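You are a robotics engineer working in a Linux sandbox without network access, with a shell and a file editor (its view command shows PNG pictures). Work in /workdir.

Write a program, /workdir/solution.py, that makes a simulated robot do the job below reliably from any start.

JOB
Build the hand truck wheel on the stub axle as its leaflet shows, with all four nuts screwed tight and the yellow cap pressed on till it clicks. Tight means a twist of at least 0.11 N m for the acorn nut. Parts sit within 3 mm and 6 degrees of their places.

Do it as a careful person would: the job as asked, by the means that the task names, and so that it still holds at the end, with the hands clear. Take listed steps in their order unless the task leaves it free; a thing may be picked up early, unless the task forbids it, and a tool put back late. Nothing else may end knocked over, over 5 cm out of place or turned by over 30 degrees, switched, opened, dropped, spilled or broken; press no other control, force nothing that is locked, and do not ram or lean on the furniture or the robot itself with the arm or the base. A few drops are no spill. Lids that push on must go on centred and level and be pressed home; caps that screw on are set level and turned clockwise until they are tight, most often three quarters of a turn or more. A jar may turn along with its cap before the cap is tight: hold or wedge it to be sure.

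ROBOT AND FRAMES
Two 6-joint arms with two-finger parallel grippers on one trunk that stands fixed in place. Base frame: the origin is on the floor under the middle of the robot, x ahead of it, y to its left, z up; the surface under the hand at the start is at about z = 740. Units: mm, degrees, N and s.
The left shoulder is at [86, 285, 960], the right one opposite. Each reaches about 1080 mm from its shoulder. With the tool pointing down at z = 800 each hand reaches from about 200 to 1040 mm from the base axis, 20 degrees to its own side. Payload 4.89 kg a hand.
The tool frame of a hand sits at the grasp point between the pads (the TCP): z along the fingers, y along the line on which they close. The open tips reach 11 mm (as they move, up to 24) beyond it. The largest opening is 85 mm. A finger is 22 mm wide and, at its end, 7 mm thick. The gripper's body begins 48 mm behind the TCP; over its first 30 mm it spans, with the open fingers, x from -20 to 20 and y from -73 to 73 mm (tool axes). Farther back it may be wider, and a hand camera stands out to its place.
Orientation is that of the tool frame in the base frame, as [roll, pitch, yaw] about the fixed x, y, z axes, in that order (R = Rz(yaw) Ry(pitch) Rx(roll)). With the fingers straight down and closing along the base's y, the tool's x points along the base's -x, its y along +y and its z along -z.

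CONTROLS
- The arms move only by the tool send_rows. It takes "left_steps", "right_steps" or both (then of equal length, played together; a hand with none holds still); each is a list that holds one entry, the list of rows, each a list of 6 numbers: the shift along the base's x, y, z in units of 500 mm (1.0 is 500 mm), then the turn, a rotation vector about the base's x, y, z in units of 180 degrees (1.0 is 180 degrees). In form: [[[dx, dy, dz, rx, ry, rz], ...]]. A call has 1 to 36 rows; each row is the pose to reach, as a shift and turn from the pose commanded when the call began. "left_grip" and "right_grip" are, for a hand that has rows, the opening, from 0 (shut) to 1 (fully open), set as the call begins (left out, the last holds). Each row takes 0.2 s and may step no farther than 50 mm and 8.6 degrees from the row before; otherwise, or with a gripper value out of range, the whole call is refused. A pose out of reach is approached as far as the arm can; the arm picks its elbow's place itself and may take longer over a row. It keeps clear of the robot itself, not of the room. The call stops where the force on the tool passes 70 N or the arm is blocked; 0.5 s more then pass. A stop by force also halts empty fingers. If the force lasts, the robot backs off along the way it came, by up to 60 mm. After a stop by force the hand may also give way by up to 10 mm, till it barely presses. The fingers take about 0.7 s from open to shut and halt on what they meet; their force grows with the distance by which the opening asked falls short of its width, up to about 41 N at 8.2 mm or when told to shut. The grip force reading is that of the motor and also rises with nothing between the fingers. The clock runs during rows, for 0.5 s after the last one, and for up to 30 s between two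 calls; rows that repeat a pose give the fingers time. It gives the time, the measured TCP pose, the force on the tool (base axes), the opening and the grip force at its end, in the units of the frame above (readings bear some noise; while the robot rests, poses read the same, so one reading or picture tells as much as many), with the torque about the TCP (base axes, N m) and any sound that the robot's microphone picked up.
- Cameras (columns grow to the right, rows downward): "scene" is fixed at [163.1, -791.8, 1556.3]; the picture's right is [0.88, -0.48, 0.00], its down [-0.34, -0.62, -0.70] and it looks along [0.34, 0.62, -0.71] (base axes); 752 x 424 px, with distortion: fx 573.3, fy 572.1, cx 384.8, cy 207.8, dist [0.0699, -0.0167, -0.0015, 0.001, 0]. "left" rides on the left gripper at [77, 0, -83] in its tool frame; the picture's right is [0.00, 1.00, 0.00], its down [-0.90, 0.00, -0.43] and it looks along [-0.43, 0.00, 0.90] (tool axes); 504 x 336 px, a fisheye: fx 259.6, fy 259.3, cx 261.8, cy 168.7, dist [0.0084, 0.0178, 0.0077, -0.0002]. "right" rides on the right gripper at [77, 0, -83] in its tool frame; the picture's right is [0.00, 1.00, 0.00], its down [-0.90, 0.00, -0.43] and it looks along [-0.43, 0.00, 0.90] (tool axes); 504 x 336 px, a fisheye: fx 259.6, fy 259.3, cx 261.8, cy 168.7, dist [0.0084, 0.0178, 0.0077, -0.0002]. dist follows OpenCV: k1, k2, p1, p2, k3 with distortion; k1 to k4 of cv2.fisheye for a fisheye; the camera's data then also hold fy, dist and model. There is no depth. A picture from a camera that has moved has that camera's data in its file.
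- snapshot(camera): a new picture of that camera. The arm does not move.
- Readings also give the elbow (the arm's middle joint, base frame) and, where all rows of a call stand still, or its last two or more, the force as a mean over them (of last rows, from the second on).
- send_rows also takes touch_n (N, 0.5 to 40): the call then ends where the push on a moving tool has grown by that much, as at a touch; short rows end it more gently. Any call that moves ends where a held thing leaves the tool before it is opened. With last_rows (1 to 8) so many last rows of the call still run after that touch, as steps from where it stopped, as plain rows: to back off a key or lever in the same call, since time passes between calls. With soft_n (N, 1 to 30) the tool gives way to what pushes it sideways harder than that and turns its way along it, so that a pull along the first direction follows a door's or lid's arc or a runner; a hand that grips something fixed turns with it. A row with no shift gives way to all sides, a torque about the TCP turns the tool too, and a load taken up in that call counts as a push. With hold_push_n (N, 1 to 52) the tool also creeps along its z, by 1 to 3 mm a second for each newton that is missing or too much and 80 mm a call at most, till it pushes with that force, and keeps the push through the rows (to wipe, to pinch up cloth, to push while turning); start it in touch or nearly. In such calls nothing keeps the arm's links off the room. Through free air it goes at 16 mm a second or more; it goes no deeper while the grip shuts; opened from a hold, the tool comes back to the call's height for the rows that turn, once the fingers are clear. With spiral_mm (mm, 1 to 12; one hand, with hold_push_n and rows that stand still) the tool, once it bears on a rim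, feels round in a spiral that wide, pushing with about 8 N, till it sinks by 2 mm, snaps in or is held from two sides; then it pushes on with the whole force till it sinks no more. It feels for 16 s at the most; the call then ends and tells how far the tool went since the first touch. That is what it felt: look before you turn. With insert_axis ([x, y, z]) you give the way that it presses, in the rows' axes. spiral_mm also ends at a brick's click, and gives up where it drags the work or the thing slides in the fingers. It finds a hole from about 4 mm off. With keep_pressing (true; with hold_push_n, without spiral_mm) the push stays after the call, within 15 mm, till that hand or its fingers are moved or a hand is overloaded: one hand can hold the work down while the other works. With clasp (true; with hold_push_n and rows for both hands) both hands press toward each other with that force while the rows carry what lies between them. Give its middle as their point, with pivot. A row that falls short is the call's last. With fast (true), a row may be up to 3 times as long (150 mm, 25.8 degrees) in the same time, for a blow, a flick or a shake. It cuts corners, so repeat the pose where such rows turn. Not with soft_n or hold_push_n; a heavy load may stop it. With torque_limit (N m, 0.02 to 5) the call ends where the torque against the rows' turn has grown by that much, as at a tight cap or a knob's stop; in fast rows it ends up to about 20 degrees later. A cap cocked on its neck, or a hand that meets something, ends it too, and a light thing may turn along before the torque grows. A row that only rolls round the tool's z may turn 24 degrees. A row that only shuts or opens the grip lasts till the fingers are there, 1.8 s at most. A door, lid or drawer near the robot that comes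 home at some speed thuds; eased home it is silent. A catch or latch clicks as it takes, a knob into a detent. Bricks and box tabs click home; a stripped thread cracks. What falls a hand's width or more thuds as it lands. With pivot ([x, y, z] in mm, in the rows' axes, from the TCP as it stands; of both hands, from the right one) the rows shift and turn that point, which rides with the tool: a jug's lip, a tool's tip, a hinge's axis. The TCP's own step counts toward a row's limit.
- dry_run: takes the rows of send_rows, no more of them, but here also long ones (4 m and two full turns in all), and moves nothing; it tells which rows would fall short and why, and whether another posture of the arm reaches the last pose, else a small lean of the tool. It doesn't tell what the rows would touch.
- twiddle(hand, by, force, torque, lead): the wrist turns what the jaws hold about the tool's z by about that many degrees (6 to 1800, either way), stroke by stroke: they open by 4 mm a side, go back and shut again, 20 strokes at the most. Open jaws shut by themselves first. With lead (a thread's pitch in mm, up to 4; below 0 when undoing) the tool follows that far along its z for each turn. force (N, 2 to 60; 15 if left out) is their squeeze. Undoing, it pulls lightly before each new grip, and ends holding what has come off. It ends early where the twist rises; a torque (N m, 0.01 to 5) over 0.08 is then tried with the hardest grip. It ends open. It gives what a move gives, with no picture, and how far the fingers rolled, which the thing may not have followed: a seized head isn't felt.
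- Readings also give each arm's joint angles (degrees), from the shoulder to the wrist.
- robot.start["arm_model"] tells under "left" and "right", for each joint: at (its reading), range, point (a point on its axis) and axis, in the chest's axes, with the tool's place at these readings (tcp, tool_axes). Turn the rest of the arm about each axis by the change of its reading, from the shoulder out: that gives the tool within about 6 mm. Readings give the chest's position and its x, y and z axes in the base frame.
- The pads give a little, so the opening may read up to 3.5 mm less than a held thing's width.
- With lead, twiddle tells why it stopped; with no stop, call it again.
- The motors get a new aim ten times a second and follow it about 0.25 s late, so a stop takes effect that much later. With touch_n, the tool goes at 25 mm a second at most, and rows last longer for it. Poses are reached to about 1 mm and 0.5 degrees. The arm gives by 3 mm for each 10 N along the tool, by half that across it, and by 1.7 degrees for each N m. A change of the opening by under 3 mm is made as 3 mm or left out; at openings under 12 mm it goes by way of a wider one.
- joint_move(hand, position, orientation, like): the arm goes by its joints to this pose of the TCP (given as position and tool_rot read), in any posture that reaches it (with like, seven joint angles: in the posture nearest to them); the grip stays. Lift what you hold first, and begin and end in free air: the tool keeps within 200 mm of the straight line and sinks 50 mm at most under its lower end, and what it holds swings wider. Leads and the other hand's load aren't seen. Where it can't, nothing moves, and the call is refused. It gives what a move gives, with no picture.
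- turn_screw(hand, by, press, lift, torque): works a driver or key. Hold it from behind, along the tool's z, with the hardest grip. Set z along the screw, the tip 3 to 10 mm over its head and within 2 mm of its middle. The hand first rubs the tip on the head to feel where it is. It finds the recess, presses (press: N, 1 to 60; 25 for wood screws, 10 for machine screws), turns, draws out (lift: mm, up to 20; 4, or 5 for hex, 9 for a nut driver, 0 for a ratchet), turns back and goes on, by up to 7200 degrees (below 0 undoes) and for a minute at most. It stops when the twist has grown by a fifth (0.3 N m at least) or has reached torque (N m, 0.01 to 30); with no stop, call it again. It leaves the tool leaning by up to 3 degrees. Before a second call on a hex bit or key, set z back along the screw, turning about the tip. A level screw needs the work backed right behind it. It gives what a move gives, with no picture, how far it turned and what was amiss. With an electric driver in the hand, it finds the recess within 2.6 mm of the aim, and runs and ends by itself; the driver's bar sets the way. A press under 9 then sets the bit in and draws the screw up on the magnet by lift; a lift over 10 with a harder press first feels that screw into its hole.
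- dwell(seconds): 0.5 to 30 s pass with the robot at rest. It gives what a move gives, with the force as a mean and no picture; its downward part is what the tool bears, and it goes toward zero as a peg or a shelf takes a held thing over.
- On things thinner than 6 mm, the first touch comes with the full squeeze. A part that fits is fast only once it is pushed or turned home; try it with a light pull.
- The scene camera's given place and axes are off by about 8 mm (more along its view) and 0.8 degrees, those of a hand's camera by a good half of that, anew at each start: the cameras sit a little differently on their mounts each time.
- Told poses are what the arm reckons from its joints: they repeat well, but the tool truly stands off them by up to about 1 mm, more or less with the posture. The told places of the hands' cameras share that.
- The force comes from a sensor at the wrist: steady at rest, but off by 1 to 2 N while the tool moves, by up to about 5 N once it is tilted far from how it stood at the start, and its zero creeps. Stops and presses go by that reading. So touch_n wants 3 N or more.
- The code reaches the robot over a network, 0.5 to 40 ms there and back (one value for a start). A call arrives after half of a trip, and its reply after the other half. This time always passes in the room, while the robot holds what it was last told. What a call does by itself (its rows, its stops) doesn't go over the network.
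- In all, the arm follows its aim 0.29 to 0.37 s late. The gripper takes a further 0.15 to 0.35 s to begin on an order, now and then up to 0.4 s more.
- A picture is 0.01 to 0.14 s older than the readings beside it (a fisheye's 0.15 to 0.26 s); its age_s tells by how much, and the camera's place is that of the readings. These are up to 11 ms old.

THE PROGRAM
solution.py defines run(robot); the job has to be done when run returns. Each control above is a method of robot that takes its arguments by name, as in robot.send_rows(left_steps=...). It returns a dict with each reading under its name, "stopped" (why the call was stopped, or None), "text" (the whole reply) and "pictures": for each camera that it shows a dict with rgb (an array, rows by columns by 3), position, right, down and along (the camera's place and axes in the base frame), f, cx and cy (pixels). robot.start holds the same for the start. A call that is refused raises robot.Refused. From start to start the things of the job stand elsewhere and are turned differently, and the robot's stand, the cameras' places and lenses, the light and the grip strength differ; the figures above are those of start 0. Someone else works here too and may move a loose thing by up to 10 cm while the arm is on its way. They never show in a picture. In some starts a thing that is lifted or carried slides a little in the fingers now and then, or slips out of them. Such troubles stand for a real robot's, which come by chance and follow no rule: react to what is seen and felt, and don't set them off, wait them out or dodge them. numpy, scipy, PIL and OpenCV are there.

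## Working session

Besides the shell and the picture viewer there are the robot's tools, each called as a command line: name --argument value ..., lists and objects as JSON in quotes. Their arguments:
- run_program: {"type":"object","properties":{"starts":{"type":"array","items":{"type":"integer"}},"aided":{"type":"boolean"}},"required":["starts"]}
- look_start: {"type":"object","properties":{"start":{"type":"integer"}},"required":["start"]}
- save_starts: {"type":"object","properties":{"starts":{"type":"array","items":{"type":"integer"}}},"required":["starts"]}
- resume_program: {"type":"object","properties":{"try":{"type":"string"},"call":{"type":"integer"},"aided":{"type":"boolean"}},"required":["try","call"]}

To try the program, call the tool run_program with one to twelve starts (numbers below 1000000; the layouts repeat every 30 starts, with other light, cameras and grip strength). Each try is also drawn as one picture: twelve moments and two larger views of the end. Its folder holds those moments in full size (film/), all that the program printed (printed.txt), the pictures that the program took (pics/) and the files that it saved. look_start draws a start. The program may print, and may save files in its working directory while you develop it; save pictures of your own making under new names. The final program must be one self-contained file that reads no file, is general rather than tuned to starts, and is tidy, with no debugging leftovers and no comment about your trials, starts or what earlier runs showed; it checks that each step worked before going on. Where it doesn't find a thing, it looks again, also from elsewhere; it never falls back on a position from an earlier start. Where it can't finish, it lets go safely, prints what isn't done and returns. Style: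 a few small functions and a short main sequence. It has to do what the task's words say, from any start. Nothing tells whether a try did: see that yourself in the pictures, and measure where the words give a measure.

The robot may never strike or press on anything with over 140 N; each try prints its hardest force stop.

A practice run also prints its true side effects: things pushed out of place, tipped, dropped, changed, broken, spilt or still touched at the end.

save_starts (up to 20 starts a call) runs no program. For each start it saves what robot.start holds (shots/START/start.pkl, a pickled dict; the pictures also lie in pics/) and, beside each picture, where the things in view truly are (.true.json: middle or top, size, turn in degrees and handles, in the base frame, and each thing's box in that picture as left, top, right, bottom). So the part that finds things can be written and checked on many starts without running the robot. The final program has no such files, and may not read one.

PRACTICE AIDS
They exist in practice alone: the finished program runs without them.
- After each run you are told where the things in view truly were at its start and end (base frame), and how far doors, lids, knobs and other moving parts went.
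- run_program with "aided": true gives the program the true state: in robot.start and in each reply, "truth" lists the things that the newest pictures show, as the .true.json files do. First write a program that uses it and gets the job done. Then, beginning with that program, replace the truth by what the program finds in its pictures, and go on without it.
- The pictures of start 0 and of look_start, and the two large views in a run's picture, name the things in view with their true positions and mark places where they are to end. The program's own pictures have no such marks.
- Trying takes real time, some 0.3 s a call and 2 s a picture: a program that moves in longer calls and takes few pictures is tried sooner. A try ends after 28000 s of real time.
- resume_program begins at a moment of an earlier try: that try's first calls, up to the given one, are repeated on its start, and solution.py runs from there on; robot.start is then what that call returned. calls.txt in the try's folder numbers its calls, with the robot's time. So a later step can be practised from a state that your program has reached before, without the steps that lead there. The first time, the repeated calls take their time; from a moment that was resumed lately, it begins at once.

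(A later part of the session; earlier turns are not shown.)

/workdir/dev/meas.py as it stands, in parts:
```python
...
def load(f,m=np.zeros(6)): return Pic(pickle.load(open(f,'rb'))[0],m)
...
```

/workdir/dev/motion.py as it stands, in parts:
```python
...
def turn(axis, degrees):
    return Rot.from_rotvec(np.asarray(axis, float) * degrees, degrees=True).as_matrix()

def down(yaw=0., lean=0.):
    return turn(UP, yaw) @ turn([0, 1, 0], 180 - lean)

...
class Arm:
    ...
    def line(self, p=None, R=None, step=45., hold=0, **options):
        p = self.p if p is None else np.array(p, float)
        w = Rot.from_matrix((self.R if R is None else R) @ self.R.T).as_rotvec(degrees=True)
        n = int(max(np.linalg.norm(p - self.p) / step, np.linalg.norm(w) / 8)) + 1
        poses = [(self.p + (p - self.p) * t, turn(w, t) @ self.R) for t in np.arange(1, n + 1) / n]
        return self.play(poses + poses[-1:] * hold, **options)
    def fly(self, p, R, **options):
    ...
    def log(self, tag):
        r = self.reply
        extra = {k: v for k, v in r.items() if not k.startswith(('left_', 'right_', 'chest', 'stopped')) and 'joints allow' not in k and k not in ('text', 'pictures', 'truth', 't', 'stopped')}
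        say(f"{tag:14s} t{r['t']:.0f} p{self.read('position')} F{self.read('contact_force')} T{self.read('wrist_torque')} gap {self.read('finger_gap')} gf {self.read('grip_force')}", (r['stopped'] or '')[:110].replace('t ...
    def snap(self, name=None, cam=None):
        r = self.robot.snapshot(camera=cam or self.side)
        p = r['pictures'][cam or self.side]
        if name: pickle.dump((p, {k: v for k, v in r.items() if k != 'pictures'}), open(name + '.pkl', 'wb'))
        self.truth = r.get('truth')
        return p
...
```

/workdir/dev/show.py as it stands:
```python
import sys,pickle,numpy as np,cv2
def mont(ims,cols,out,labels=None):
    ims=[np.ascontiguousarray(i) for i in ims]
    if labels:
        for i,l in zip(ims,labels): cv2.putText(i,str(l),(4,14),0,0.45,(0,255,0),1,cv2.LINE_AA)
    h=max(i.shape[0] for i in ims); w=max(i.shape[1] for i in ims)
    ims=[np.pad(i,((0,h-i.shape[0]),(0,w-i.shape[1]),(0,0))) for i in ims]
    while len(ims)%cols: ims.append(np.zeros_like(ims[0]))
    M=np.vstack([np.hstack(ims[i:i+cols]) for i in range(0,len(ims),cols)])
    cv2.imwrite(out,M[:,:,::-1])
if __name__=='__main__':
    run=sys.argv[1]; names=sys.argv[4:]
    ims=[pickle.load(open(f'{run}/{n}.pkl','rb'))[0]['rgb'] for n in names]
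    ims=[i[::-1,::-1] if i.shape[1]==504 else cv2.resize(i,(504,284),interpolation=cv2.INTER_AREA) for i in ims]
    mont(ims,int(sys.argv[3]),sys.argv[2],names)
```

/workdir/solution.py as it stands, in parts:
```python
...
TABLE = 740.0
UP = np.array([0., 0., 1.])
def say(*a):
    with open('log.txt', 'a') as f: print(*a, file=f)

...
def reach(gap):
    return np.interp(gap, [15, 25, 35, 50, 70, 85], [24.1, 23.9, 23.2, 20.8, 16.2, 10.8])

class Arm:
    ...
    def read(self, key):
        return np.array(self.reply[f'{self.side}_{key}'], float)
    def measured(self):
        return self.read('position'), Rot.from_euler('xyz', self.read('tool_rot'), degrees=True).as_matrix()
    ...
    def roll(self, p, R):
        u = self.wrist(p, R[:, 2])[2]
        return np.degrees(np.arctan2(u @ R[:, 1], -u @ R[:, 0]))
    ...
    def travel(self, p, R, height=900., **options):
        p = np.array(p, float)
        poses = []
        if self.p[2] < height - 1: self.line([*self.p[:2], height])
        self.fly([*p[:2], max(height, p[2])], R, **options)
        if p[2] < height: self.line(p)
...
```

resume_program --try "runs/010_start0" --call 202 --aided true

```text
start 0: the program ran to its end; ended at 323 s after 38 calls; force stops 0; side effects: none; picture: runs/011_start0/film.png
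truly, at the start (base frame, mm): axle collar middle [702.0, -16.0, 748.0], turned 174.0 degrees; axle washer middle [730.0, -278.0, 755.0], turned -90.0 degrees; ball bearing middle [695.0, -86.0, 745.0], turned -16.0 degrees; wheel hub middle [365.0, -105.0, 766.0], turned 107.0 degrees; spacer sleeve middle [604.0, -504.0, 752.0], turned 86.0 degrees; ball bearing middle [875.0, -421.0, 745.0], turned 177.0 degrees; foam tire middle [651.0, 138.0, 766.0], turned -107.0 degrees; rim plate middle [433.0, -301.0, 746.0], turned 69.0 degrees; axle washer middle [730.0, -342.0, 755.0], turned -90.0 degrees; acorn nut middle [532.0, 345.0, 747.0], turned -119.0 degrees; acorn nut middle [647.0, 422.0, 747.0], turned -18.0 degrees; acorn nut middle [362.0, 109.0, 747.0], turned 2.0 degrees; acorn nut middle [773.0, 322.0, 747.0], turned -59.0 degrees; axle cap middle [595.0, -384.0, 751.0], turned -178.0 degrees; wheel leaflet middle [896.0, -114.0, 873.0], turned -88.0 degrees
truly, at the end (base frame, mm): wheel hub middle [565.0, -100.0, 799.0], turned 82.0 degrees; ball bearing middle [565.0, -100.0, 814.0], turned 172.0 degrees; foam tire middle [564.0, -101.0, 795.0], turned -116.0 degrees; rim plate middle [565.0, -100.0, 813.0], turned 82.0 degrees; axle washer middle [565.0, -100.0, 821.0], turned 171.0 degrees; acorn nut middle [542.0, -70.0, 821.0], turned -119.0 degrees; acorn nut middle [647.0, 422.0, 747.0], turned -18.0 degrees; acorn nut middle [362.0, 109.0, 747.0], turned 2.0 degrees; acorn nut middle [773.0, 322.0, 747.0], turned -59.0 degrees; axle cap middle [565.0, -100.0, 834.0], turned 173.0 degrees; wheel leaflet middle [896.0, -114.0, 873.0], turned -88.0 degrees; filter cover middle [540.0, 810.0, 773.0], turned -90.0 degrees
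```

```bash
cd /workdir; R=$(ls -d runs/* | tail -1); echo $R; cat $R/log.txt | grep -v -e ^left_ -e ^right_ -e ^chest | cut -c1-250; tail -1 $R/calls.txt;  python3 dev/show.py $R out/a.png 4 washer_done cap_over cap_in cap_done
```

```text
runs/011_start0
shut           t289 p[ 727.9 -343.2  774.5] F[-1.1  1.1  0.1] T[-0.18 -0.17  0.02] gap 32.1 gf 40.9  
down           t297 p[ 563.6 -100.3  842.5] F[0.2 1.2 0.8] T[-0.09 -0.07  0.03] gap 32.1 gf 41.0 stopped in row 8 (right hand): touch l 
foot 822.09
    TRUTH ('axle washer', [565.0, -100.0, 821.0], 171.0, 0, [819.0, 822.0])
shut           t304 p[ 594.6 -384.   766.4] F[-0.5  0.6  0.2] T[-0.12 -0.07  0.02] gap 30.0 gf 40.6  
down           t310 p[564.9 -99.9 850.6] F[-0.4  0.7  1.2] T[-0.11 -0.06  0.02] gap 30.0 gf 40.3 stopped in row 9 (right hand): touch l 
foot 824.0500000000001
press          t311 p[564.9 -99.9 850.5] F[-1.2  0.3  4.7] T[-0.1  -0.04  0.03] gap 30.0 gf 40.2  
foot 823.95
press          t312 p[564.9 -99.8 850.4] F[-1.9  0.1  7.1] T[-0.14 -0.05  0.02] gap 30.0 gf 41.0  
foot 823.85
press          t313 p[565.  -99.8 850.4] F[-2.4 -0.4  9.5] T[-0.12 -0.02  0.03] gap 30.0 gf 40.9  
foot 823.85
press          t314 p[564.3 -99.8 849.4] F[-4.9 -1.4 12.9] T[-0.12  0.02  0.01] gap 30.0 gf 40.6  {'heard': 'snap'}
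foot 822.85
press          t314 p[564.3 -99.7 849.4] F[-3.8 -0.8 14.3] T[-0.17  0.02  0.02] gap 30.0 gf 40.4  
foot 822.85
press          t315 p[564.3 -99.7 849.4] F[-5.  -1.5 18.9] T[-0.17  0.06  0.02] gap 30.0 gf 41.0  
foot 822.85
press          t316 p[564.3 -99.7 849.4] F[-5.3 -1.7 21.4] T[-0.18  0.11  0.02] gap 30.0 gf 40.9  
foot 822.85
press          t317 p[564.3 -99.7 849.4] F[-6.7 -2.4 25.8] T[-0.18  0.1   0.04] gap 30.0 gf 41.1  
foot 822.85
press          t317 p[564.3 -99.7 849.4] F[-7.2 -2.5 28.2] T[-0.21  0.13  0.04] gap 30.0 gf 41.1  
foot 822.85
press          t318 p[564.3 -99.7 849. ] F[-8.3 -3.3 32.1] T[-0.21  0.1   0.  ] gap 30.0 gf 40.5  
foot 822.45
press          t319 p[564.7 -99.8 847.9] F[-8.3 -2.9 31.9] T[-0.28  0.14 -0.03] gap 30.0 gf 41.0  
foot 821.35
press          t320 p[565.1 -99.8 846.6] F[-8.1 -3.1 31.7] T[-0.24  0.12 -0.03] gap 30.0 gf 41.0  
foot 820.0500000000001
    TRUTH ('axle cap', [565.0, -100.0, 834.0], 174.0, 0, [823.0, 845.0])
pull           t320 p[565.2 -99.9 846.6] F[ 0.4  1.1 -4.9] T[-0.18 -0.13  0.  ] gap 30.0 gf 40.5  
    TRUTH ('axle cap', [565.0, -100.0, 834.0], 173.0, 0, [823.0, 845.0])
240 323.1 s snapshot
```

View /workdir/out/a.png

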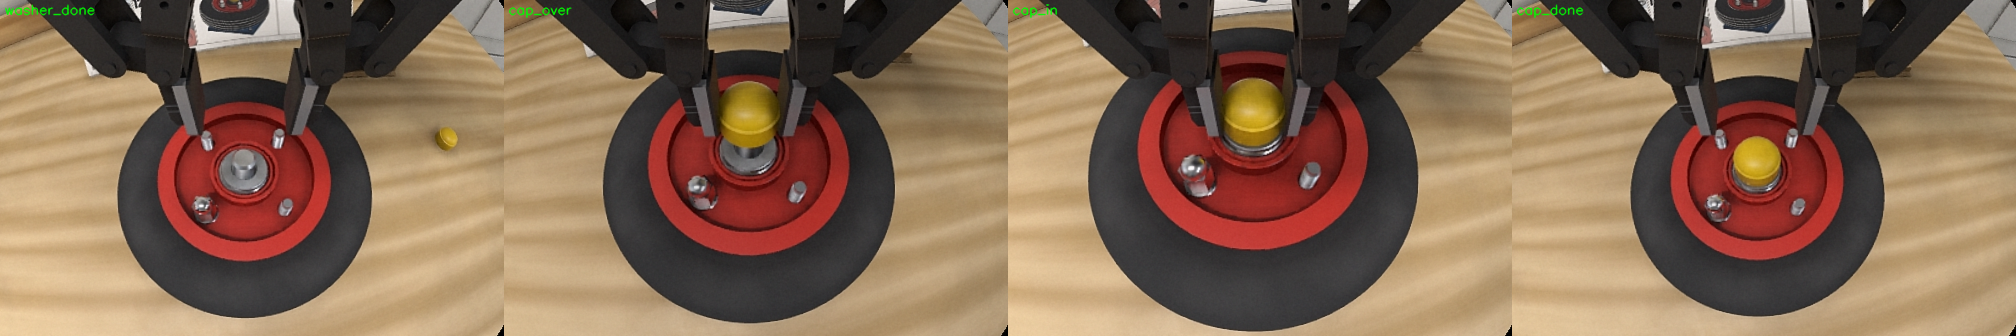

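```bash
cd /workdir
cat dev/motion.py > solution.py; cat >> solution.py <<'E'

def project(p, P):
    d=P-p['position']; x=d@p['right']; y=d@p['down']; z=d@p['along']
    r=np.hypot(x,y); th=np.arctan2(r,z); s=th/np.maximum(r,1e-9)
    return np.stack([p['cx']+p['f']*x*s, p['cy']+p['fy']*y*s],-1)
def plate(p):
    X,Y=np.meshgrid(np.arange(400,900.),np.arange(-450,150.)); q=project(p,np.stack([X,Y,0*X+748],-1)).astype(np.float32)
    im=cv2.remap(p['rgb'],q[...,0],q[...,1],cv2.INTER_LINEAR).astype(int)
    M=((im[...,2]>im[...,0]*1.3)&(im[...,2]>50)).astype(np.uint8)
    n,l,st,_=cv2.connectedComponentsWithStats(M); k=1+st[1:,4].argmax()
    (x,y),_,_=cv2.minAreaRect(np.argwhere(l==k)[:,::-1].astype(np.float32))
    return np.array([x+400,y-450,748])
def view(A, name, c, dist, yaw, lean, off=0):
    R = down(yaw, lean); d = R @ turn([0,1,0],off) @ [-0.43,0,0.9]
    A.fly(c-d*dist - R@[77,0,-83],R,hold=1) if 0 else A.fly(c-d*dist - R@[77,0,-83],R)
    A.log(name); A.snap(name)
def run(robot):
    A = Arm(robot,'right'); B = Arm(robot,'left')
    c=plate(robot.start['pictures']['right'])
    for arm,dx,dy,lean in [(A,-72,-330,-12),(A,90,-330,10),(B,90,330,10),(B,-72,330,-12)]:
        arm.fly([c[0]+dx,c[1]+dy,1040],down(0,lean)); arm.snap(f'sv_{arm.side}_{dx}_{dy}')
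    for k,(yaw,lean,dist) in enumerate([(-100,-10,270),(-50,15,280),(10,-10,250)]): view(B,f'lcal{k}',c,dist,yaw,lean)
    B.line(B.p+[0,100,130]); B.fly([450,520,1100],down())
    for arm,dx,dy,lean in [(A,90,0,10),(A,-72,0,-12)]:
        arm.fly([c[0]+dx,c[1]+dy,1040],down(0,lean)); arm.snap(f'sv_{arm.side}_{dx}_{dy}')
    for k,(yaw,lean,dist) in enumerate([(-100,0,250),(-40,20,260),(0,-20,230),(0,0,250),(80,0,250),(140,-15,240)]): view(A,f'rcal{k}',c,dist,yaw,lean)
E
```

```text
(no output)
```

run_program --starts '[2,8,19,27]' --aided true

```text
start 2: the program ran to its end; ended at 39 s after 32 calls; force stops 0; side effects: none; picture: runs/012_start2/film.png
truly, at the start (base frame, mm): axle collar middle [599.0, -277.0, 748.0], turned 15.0 degrees; axle washer middle [880.0, -378.0, 755.0], turned -90.0 degrees; ball bearing middle [815.0, -318.0, 745.0], turned 140.0 degrees; wheel hub middle [607.0, -406.0, 766.0], turned 0.0 degrees; spacer sleeve middle [622.0, -575.0, 752.0], turned 148.0 degrees; ball bearing middle [956.0, -500.0, 745.0], turned 15.0 degrees; foam tire middle [516.0, -95.0, 766.0], turned 25.0 degrees; rim plate middle [809.0, -590.0, 746.0], turned -137.0 degrees; axle washer middle [876.0, -451.0, 755.0], turned -89.0 degrees; acorn nut middle [866.0, 84.0, 747.0], turned -110.0 degrees; acorn nut middle [501.0, 94.0, 747.0], turned -16.0 degrees; acorn nut middle [869.0, 225.0, 747.0], turned 168.0 degrees; acorn nut middle [731.0, 181.0, 747.0], turned -102.0 degrees; axle cap middle [1042.0, -518.0, 751.0], turned 20.0 degrees
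truly, at the end (base frame, mm): axle collar middle [599.0, -277.0, 748.0], turned 15.0 degrees; axle washer middle [880.0, -378.0, 755.0], turned -90.0 degrees; ball bearing middle [815.0, -318.0, 745.0], turned 140.0 degrees; wheel hub middle [607.0, -406.0, 766.0], turned 0.0 degrees; spacer sleeve middle [622.0, -575.0, 752.0], turned 148.0 degrees; ball bearing middle [956.0, -500.0, 745.0], turned 15.0 degrees; foam tire middle [516.0, -95.0, 766.0], turned 25.0 degrees; rim plate middle [809.0, -590.0, 746.0], turned -137.0 degrees; axle washer middle [876.0, -451.0, 755.0], turned -89.0 degrees; acorn nut middle [866.0, 84.0, 747.0], turned -110.0 degrees; acorn nut middle [501.0, 94.0, 747.0], turned -16.0 degrees; acorn nut middle [869.0, 225.0, 747.0], turned 168.0 degrees; acorn nut middle [731.0, 181.0, 747.0], turned -102.0 degrees; axle cap middle [1042.0, -518.0, 751.0], turned 20.0 degrees; wheel leaflet middle [1039.0, -237.0, 873.0], turned -93.0 degrees; filter cover middle [690.0, 710.0, 773.0], turned -90.0 degrees

start 8: the program ran to its end; ended at 39 s after 32 calls; force stops 0; side effects: none; picture: runs/012_start8/film.png
truly, at the start (base frame, mm): axle collar middle [849.0, -296.0, 748.0], turned 112.0 degrees; axle washer middle [730.0, -178.0, 755.0], turned -90.0 degrees; ball bearing middle [655.0, -57.0, 745.0], turned 105.0 degrees; wheel hub middle [393.0, -40.0, 766.0], turned -90.0 degrees; spacer sleeve middle [643.0, -116.0, 752.0], turned 164.0 degrees; ball bearing middle [654.0, -190.0, 745.0], turned 178.0 degrees; foam tire middle [584.0, 239.0, 766.0], turned 83.0 degrees; rim plate middle [637.0, -425.0, 746.0], turned 10.0 degrees; axle washer middle [725.0, -249.0, 755.0], turned -86.0 degrees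; acorn nut middle [464.0, 99.0, 747.0], turned 170.0 degrees; acorn nut middle [294.0, 319.0, 747.0], turned 46.0 degrees; acorn nut middle [673.0, 410.0, 747.0], turned 160.0 degrees; acorn nut middle [768.0, 256.0, 747.0], turned -170.0 degrees; axle cap middle [833.0, -431.0, 751.0], turned 113.0 degrees
truly, at the end (base frame, mm): axle collar middle [849.0, -296.0, 748.0], turned 112.0 degrees; axle washer middle [730.0, -178.0, 755.0], turned -90.0 degrees; ball bearing middle [655.0, -57.0, 745.0], turned 105.0 degrees; wheel hub middle [393.0, -40.0, 766.0], turned -90.0 degrees; spacer sleeve middle [643.0, -116.0, 752.0], turned 164.0 degrees; ball bearing middle [654.0, -190.0, 745.0], turned 178.0 degrees; foam tire middle [584.0, 239.0, 766.0], turned 83.0 degrees; rim plate middle [637.0, -425.0, 746.0], turned 10.0 degrees; axle washer middle [725.0, -249.0, 755.0], turned -86.0 degrees; acorn nut middle [464.0, 99.0, 747.0], turned 170.0 degrees; acorn nut middle [294.0, 319.0, 747.0], turned 46.0 degrees; acorn nut middle [673.0, 410.0, 747.0], turned 160.0 degrees; acorn nut middle [768.0, 256.0, 747.0], turned -170.0 degrees; axle cap middle [833.0, -431.0, 751.0], turned 113.0 degrees; wheel leaflet middle [882.0, -1.0, 873.0], turned -93.0 degrees

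start 19: the program ran to its end; ended at 38 s after 32 calls; force stops 0; side effects: none; picture: runs/012_start19/film.png
truly, at the start (base frame, mm): axle collar middle [656.0, -37.0, 748.0], turned 18.0 degrees; axle washer middle [730.0, -328.0, 755.0], turned -90.0 degrees; ball bearing middle [711.0, -488.0, 745.0], turned 1.0 degrees; wheel hub middle [514.0, -326.0, 766.0], turned -24.0 degrees; spacer sleeve middle [666.0, -120.0, 752.0], turned 69.0 degrees; ball bearing middle [743.0, -630.0, 745.0], turned 170.0 degrees; foam tire middle [422.0, 45.0, 766.0], turned -146.0 degrees; rim plate middle [462.0, -576.0, 746.0], turned -85.0 degrees; axle washer middle [721.0, -398.0, 753.0], turned -90.0 degrees; acorn nut middle [596.0, 245.0, 747.0], turned 3.0 degrees; acorn nut middle [763.0, 168.0, 747.0], turned 23.0 degrees; acorn nut middle [439.0, 344.0, 747.0], turned 21.0 degrees; acorn nut middle [631.0, 189.0, 747.0], turned -52.0 degrees; axle cap middle [800.0, -484.0, 751.0], turned -132.0 degrees; wheel leaflet middle [899.0, -145.0, 873.0], turned -90.0 degrees
truly, at the end (base frame, mm): axle collar middle [656.0, -37.0, 748.0], turned 18.0 degrees; axle washer middle [730.0, -328.0, 755.0], turned -90.0 degrees; ball bearing middle [711.0, -488.0, 745.0], turned 1.0 degrees; wheel hub middle [514.0, -326.0, 766.0], turned -24.0 degrees; spacer sleeve middle [666.0, -120.0, 752.0], turned 69.0 degrees; ball bearing middle [743.0, -630.0, 745.0], turned 170.0 degrees; foam tire middle [422.0, 45.0, 766.0], turned -146.0 degrees; rim plate middle [462.0, -576.0, 746.0], turned -85.0 degrees; axle washer middle [721.0, -398.0, 753.0], turned -90.0 degrees; acorn nut middle [596.0, 245.0, 747.0], turned 3.0 degrees; acorn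 nut middle [763.0, 168.0, 747.0], turned 23.0 degrees; acorn nut middle [439.0, 344.0, 747.0], turned 21.0 degrees; acorn nut middle [631.0, 189.0, 747.0], turned -52.0 degrees; axle cap middle [800.0, -484.0, 751.0], turned -132.0 degrees; wheel leaflet middle [899.0, -145.0, 873.0], turned -90.0 degrees; filter cover middle [540.0, 760.0, 773.0], turned -90.0 degrees

start 27: the program ran to its end; ended at 36 s after 32 calls; force stops 0; side effects: none; picture: runs/012_start27/film.png
truly, at the start (base frame, mm): axle collar middle [801.0, -301.0, 748.0], turned -129.0 degrees; axle washer middle [730.0, -228.0, 755.0], turned -90.0 degrees; ball bearing middle [550.0, -251.0, 745.0], turned -86.0 degrees; wheel hub middle [428.0, -144.0, 766.0], turned 78.0 degrees; spacer sleeve middle [702.0, -141.0, 752.0], turned 104.0 degrees; ball bearing middle [720.0, -399.0, 745.0], turned -13.0 degrees; foam tire middle [454.0, 172.0, 766.0], turned 172.0 degrees; rim plate middle [390.0, -420.0, 746.0], turned 22.0 degrees; axle washer middle [730.0, -292.0, 755.0], turned -90.0 degrees; acorn nut middle [669.0, 459.0, 747.0], turned 62.0 degrees; acorn nut middle [507.0, 383.0, 747.0], turned -10.0 degrees; acorn nut middle [673.0, 173.0, 747.0], turned -11.0 degrees; acorn nut middle [677.0, 40.0, 747.0], turned -16.0 degrees; axle cap middle [522.0, -347.0, 751.0], turned 23.0 degrees; wheel leaflet middle [836.0, 42.0, 873.0], turned -89.0 degrees
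truly, at the end (base frame, mm): axle collar middle [801.0, -301.0, 748.0], turned -129.0 degrees; axle washer middle [730.0, -228.0, 755.0], turned -90.0 degrees; ball bearing middle [550.0, -251.0, 745.0], turned -86.0 degrees; wheel hub middle [428.0, -144.0, 766.0], turned 78.0 degrees; spacer sleeve middle [702.0, -141.0, 752.0], turned 104.0 degrees; ball bearing middle [720.0, -399.0, 745.0], turned -13.0 degrees; foam tire middle [454.0, 172.0, 766.0], turned 172.0 degrees; rim plate middle [390.0, -420.0, 746.0], turned 22.0 degrees; axle washer middle [730.0, -292.0, 755.0], turned -90.0 degrees; acorn nut middle [669.0, 459.0, 747.0], turned 62.0 degrees; acorn nut middle [507.0, 383.0, 747.0], turned -10.0 degrees; acorn nut middle [673.0, 173.0, 747.0], turned -11.0 degrees; acorn nut middle [677.0, 40.0, 747.0], turned -16.0 degrees; axle cap middle [522.0, -347.0, 751.0], turned 23.0 degrees; wheel leaflet middle [836.0, 42.0, 873.0], turned -89.0 degrees
```

```bash
cd /workdir; ls -ld --time-style=full-iso runs/* | tail -4; for R in $(ls -d runs/* | tail -4); do tail -1 $R/calls.txt; grep -c reach $R/log.txt; done
```

```text
drwxr-xr-x 4 agent agent 4096 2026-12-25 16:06:08.608607817 +0000 runs/012_start19
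drwxr-xr-x 4 agent agent 4096 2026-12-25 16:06:14.296608089 +0000 runs/012_start2
drwxr-xr-x 4 agent agent 4096 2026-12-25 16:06:11.096607936 +0000 runs/012_start27
drwxr-xr-x 4 agent agent 4096 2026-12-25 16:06:13.980608073 +0000 runs/012_start8
32 38.3 s snapshot
0
32 38.6 s snapshot
2
32 36.3 s snapshot
0
32 38.7 s snapshot
0
```

```bash
cd /workdir
cat > dev/sv.py <<'E'
import sys,glob; sys.path.insert(0,'dev')
from meas import *; from show import mont
I=[]
for s in (8,19):
    for n in ['left_90_330','right_90_0','right_90_-330','left_-72_330','right_-72_0','right_-72_-330']:
        p=load(f'runs/012_start{s}/sv_{n}.pkl'); I.append(p.rgb[::-1,::-1])
mont(I,3,'out/a.png')
E
python3 dev/sv.py
```

```text
(no output)
```

View /workdir/out/a.png

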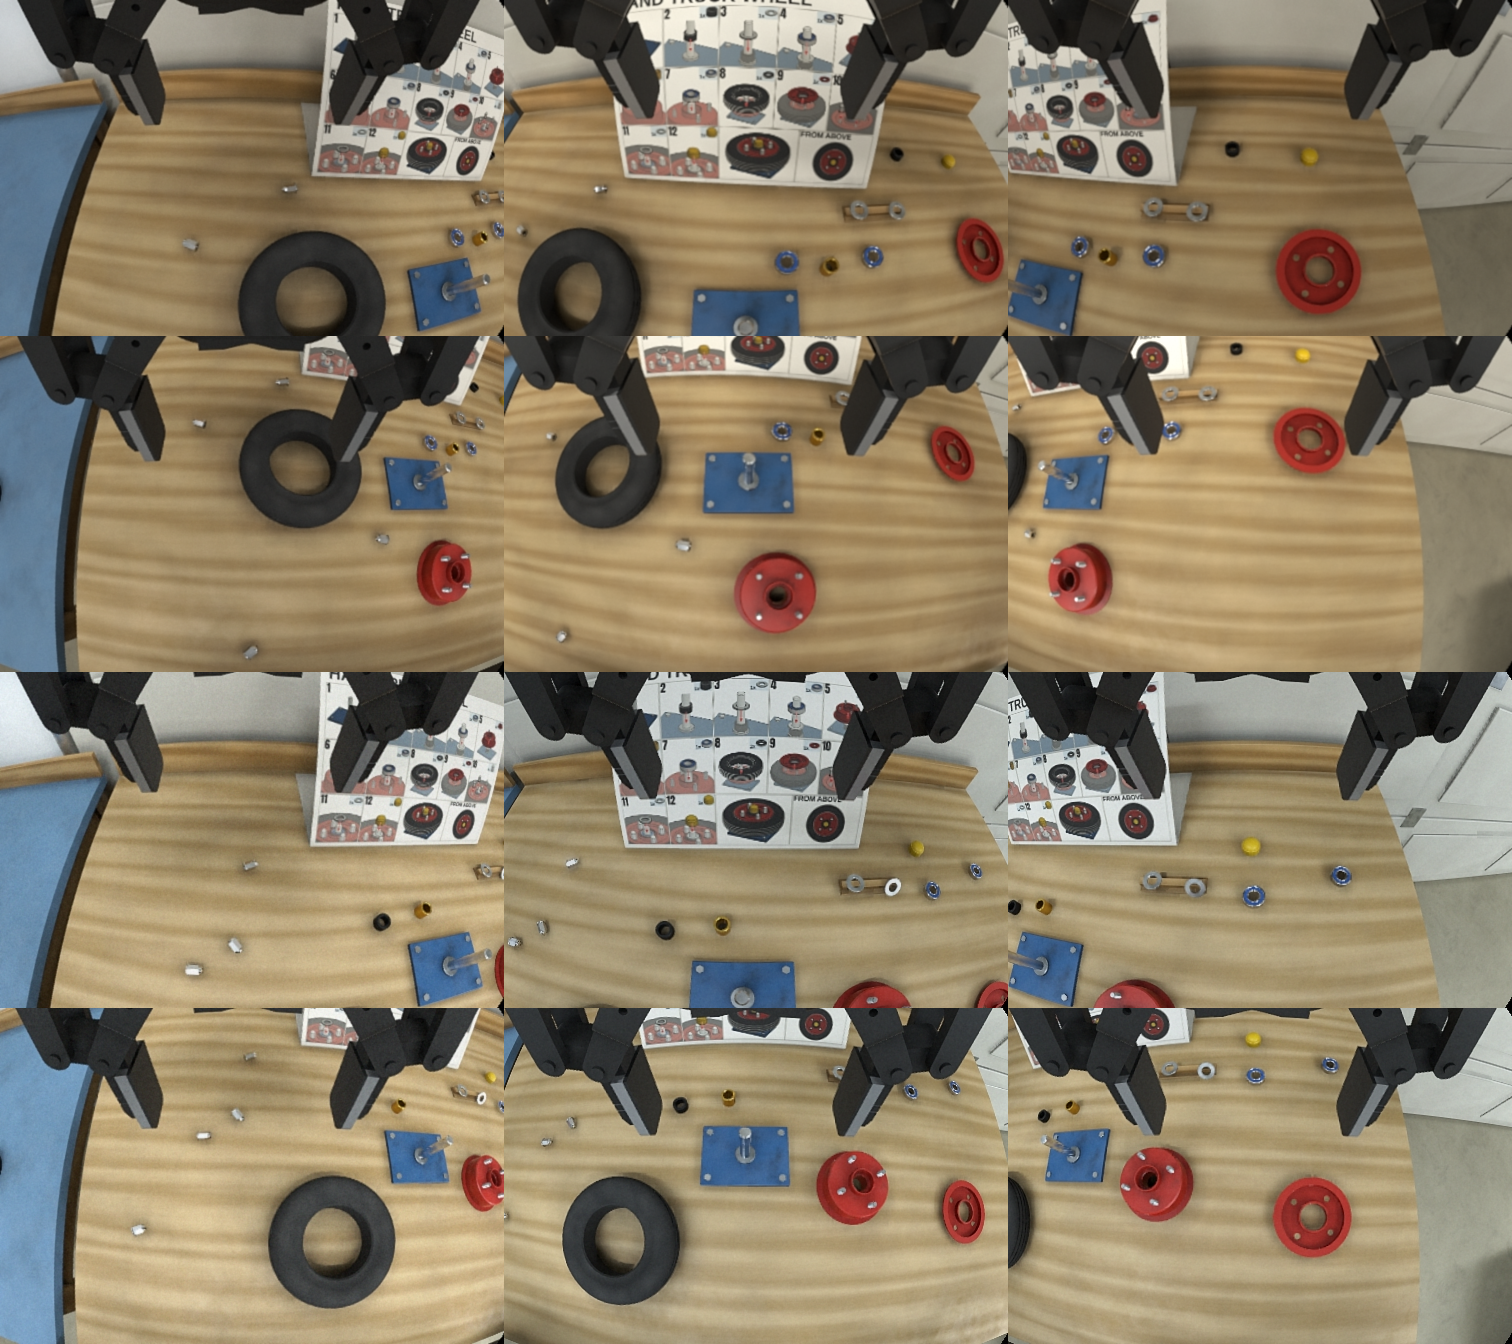

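```bash
cd /workdir; cp solution.py dev/collect_survey.py; python3 - <<'E'
s=open('solution.py').read()
s=s[:s.index('def run(robot):')]
s+='''
def get(arm,name,c):
    ts=[t for t in arm.truth if name in t['name']]
    return min(ts,key=lambda t:np.hypot(t['centre'][0]-c[0],t['centre'][1]-c[1]))
def rel(arm,name,tag):
    p,R=arm.measured(); ts=[t for t in arm.truth if name in t['name']]
    if not ts: say('   REL',tag,'unseen'); return
    t=get(arm,name,p); say('   REL',tag,R.T@(t['centre']-p),t['yaw'],t['tilt'],'gap',arm.read('finger_gap'))
def looks(arm,tag,c,yaw,z):
    other=min((yaw+90,yaw-90),key=lambda y:abs(arm.roll(np.r_[c[:2],z],down(y))))
    arm.travel([*c[:2],z],down(other),grip=85,height=890); arm.snap(tag+'_a')
    arm.fly([*c[:2],z],down(yaw)); arm.snap(tag+'_b')
def run(robot):
    A = Arm(robot,'right'); B = Arm(robot,'left')
    c=plate(robot.start['pictures']['right']); T={}
    def sv(arm,dx,dy,lean):
        arm.fly([c[0]+dx,c[1]+dy,1040],down(0,lean)); arm.snap(f'sv_{arm.side}_{dx}_{dy}')
        for t in arm.truth: T[t['name'],round(t['centre'][0]/20),round(t['centre'][1]/20)]=t
    for a in [(A,-72,-330,-12),(A,90,-330,10),(B,90,330,10),(B,-72,330,-12)]: sv(*a)
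    for k,(yaw,lean,dist) in enumerate([(-100,0,270),(-50,20,280),(0,-5,250)]): view(B,f'lcal{k}',c,dist,yaw,lean)
    B.line(B.p+[0,100,130]); B.fly([450,520,1100],down())
    for a in [(A,90,0,10),(A,-72,0,-12)]: sv(*a)
    for k,(yaw,lean,dist) in enumerate([(-100,0,250),(-40,20,260),(0,-20,230),(0,0,250),(80,0,250),(140,-15,240)]): view(A,f'rcal{k}',c,dist,yaw,lean)
    G={'collar':(26,5,16),'washer':(32,11,17),'bearing':(35,3,11),'hub':(40,36.5,53),'sleeve':(23,14,24),'plate':(48,4,12),'cap':(30,3,22),'tire':(47,33,52)}
    for k,t in enumerate(list(T.values())):
        n=t['name'].split()[-1]; p=np.array(t['centre'],float)
        if n not in G or np.hypot(*(p-A.base)[:2])>860: continue
        w,tip,h=G[n]; tag=f'{n}{k}'
        yaw={'washer':90,'hub':(t['yaw']+45)%90-45,'plate':(t['yaw']+45)%90-45}.get(n,0)
        looks(A,tag,p,yaw,TABLE+h+(110 if n=='tire' else 45))
        t=get(A,n,p); p=np.array(t['centre'],float)
        if t['tilt']>10: continue
        if n=='tire': p[1]-=76.5
        g=[*p[:2],TABLE+tip+reach(w)]
        A.line([*p[:2],g[2]+30],grip=w+18); A.line(g,step=8,touch_n=8); A.line(grip=0); A.log(tag+' shut')
        A.line(A.p+UP*25); A.snap(tag+'_h0'); rel(A,n,'h0')
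        o=c[:2]-[0,76.5*(n=='tire')]
        A.travel([*o,900],down(0),height=900); A.log(tag+' over'); A.snap(tag+'_h1'); rel(A,n,'h1')
        A.travel(np.add(g,[0,0,12]),down(yaw),height=900); A.log(tag+' back'); A.line(g,step=5,touch_n=5); A.line(grip=w+14)
    A.line(A.p+UP*150); A.fly([450,-450,1000],down())
    for k,t in enumerate(list(T.values())):
        p=np.array(t['centre'],float)
        if 'nut' not in t['name'] or np.hypot(*(p-B.base)[:2])>860: continue
        looks(B,f'nut{k}',p,0,TABLE+60)
    B.line(B.p+UP*150)
'''
open('solution.py','w').write(s)
E
cp solution.py dev/collect_close.py
```

```text
(no output)
```

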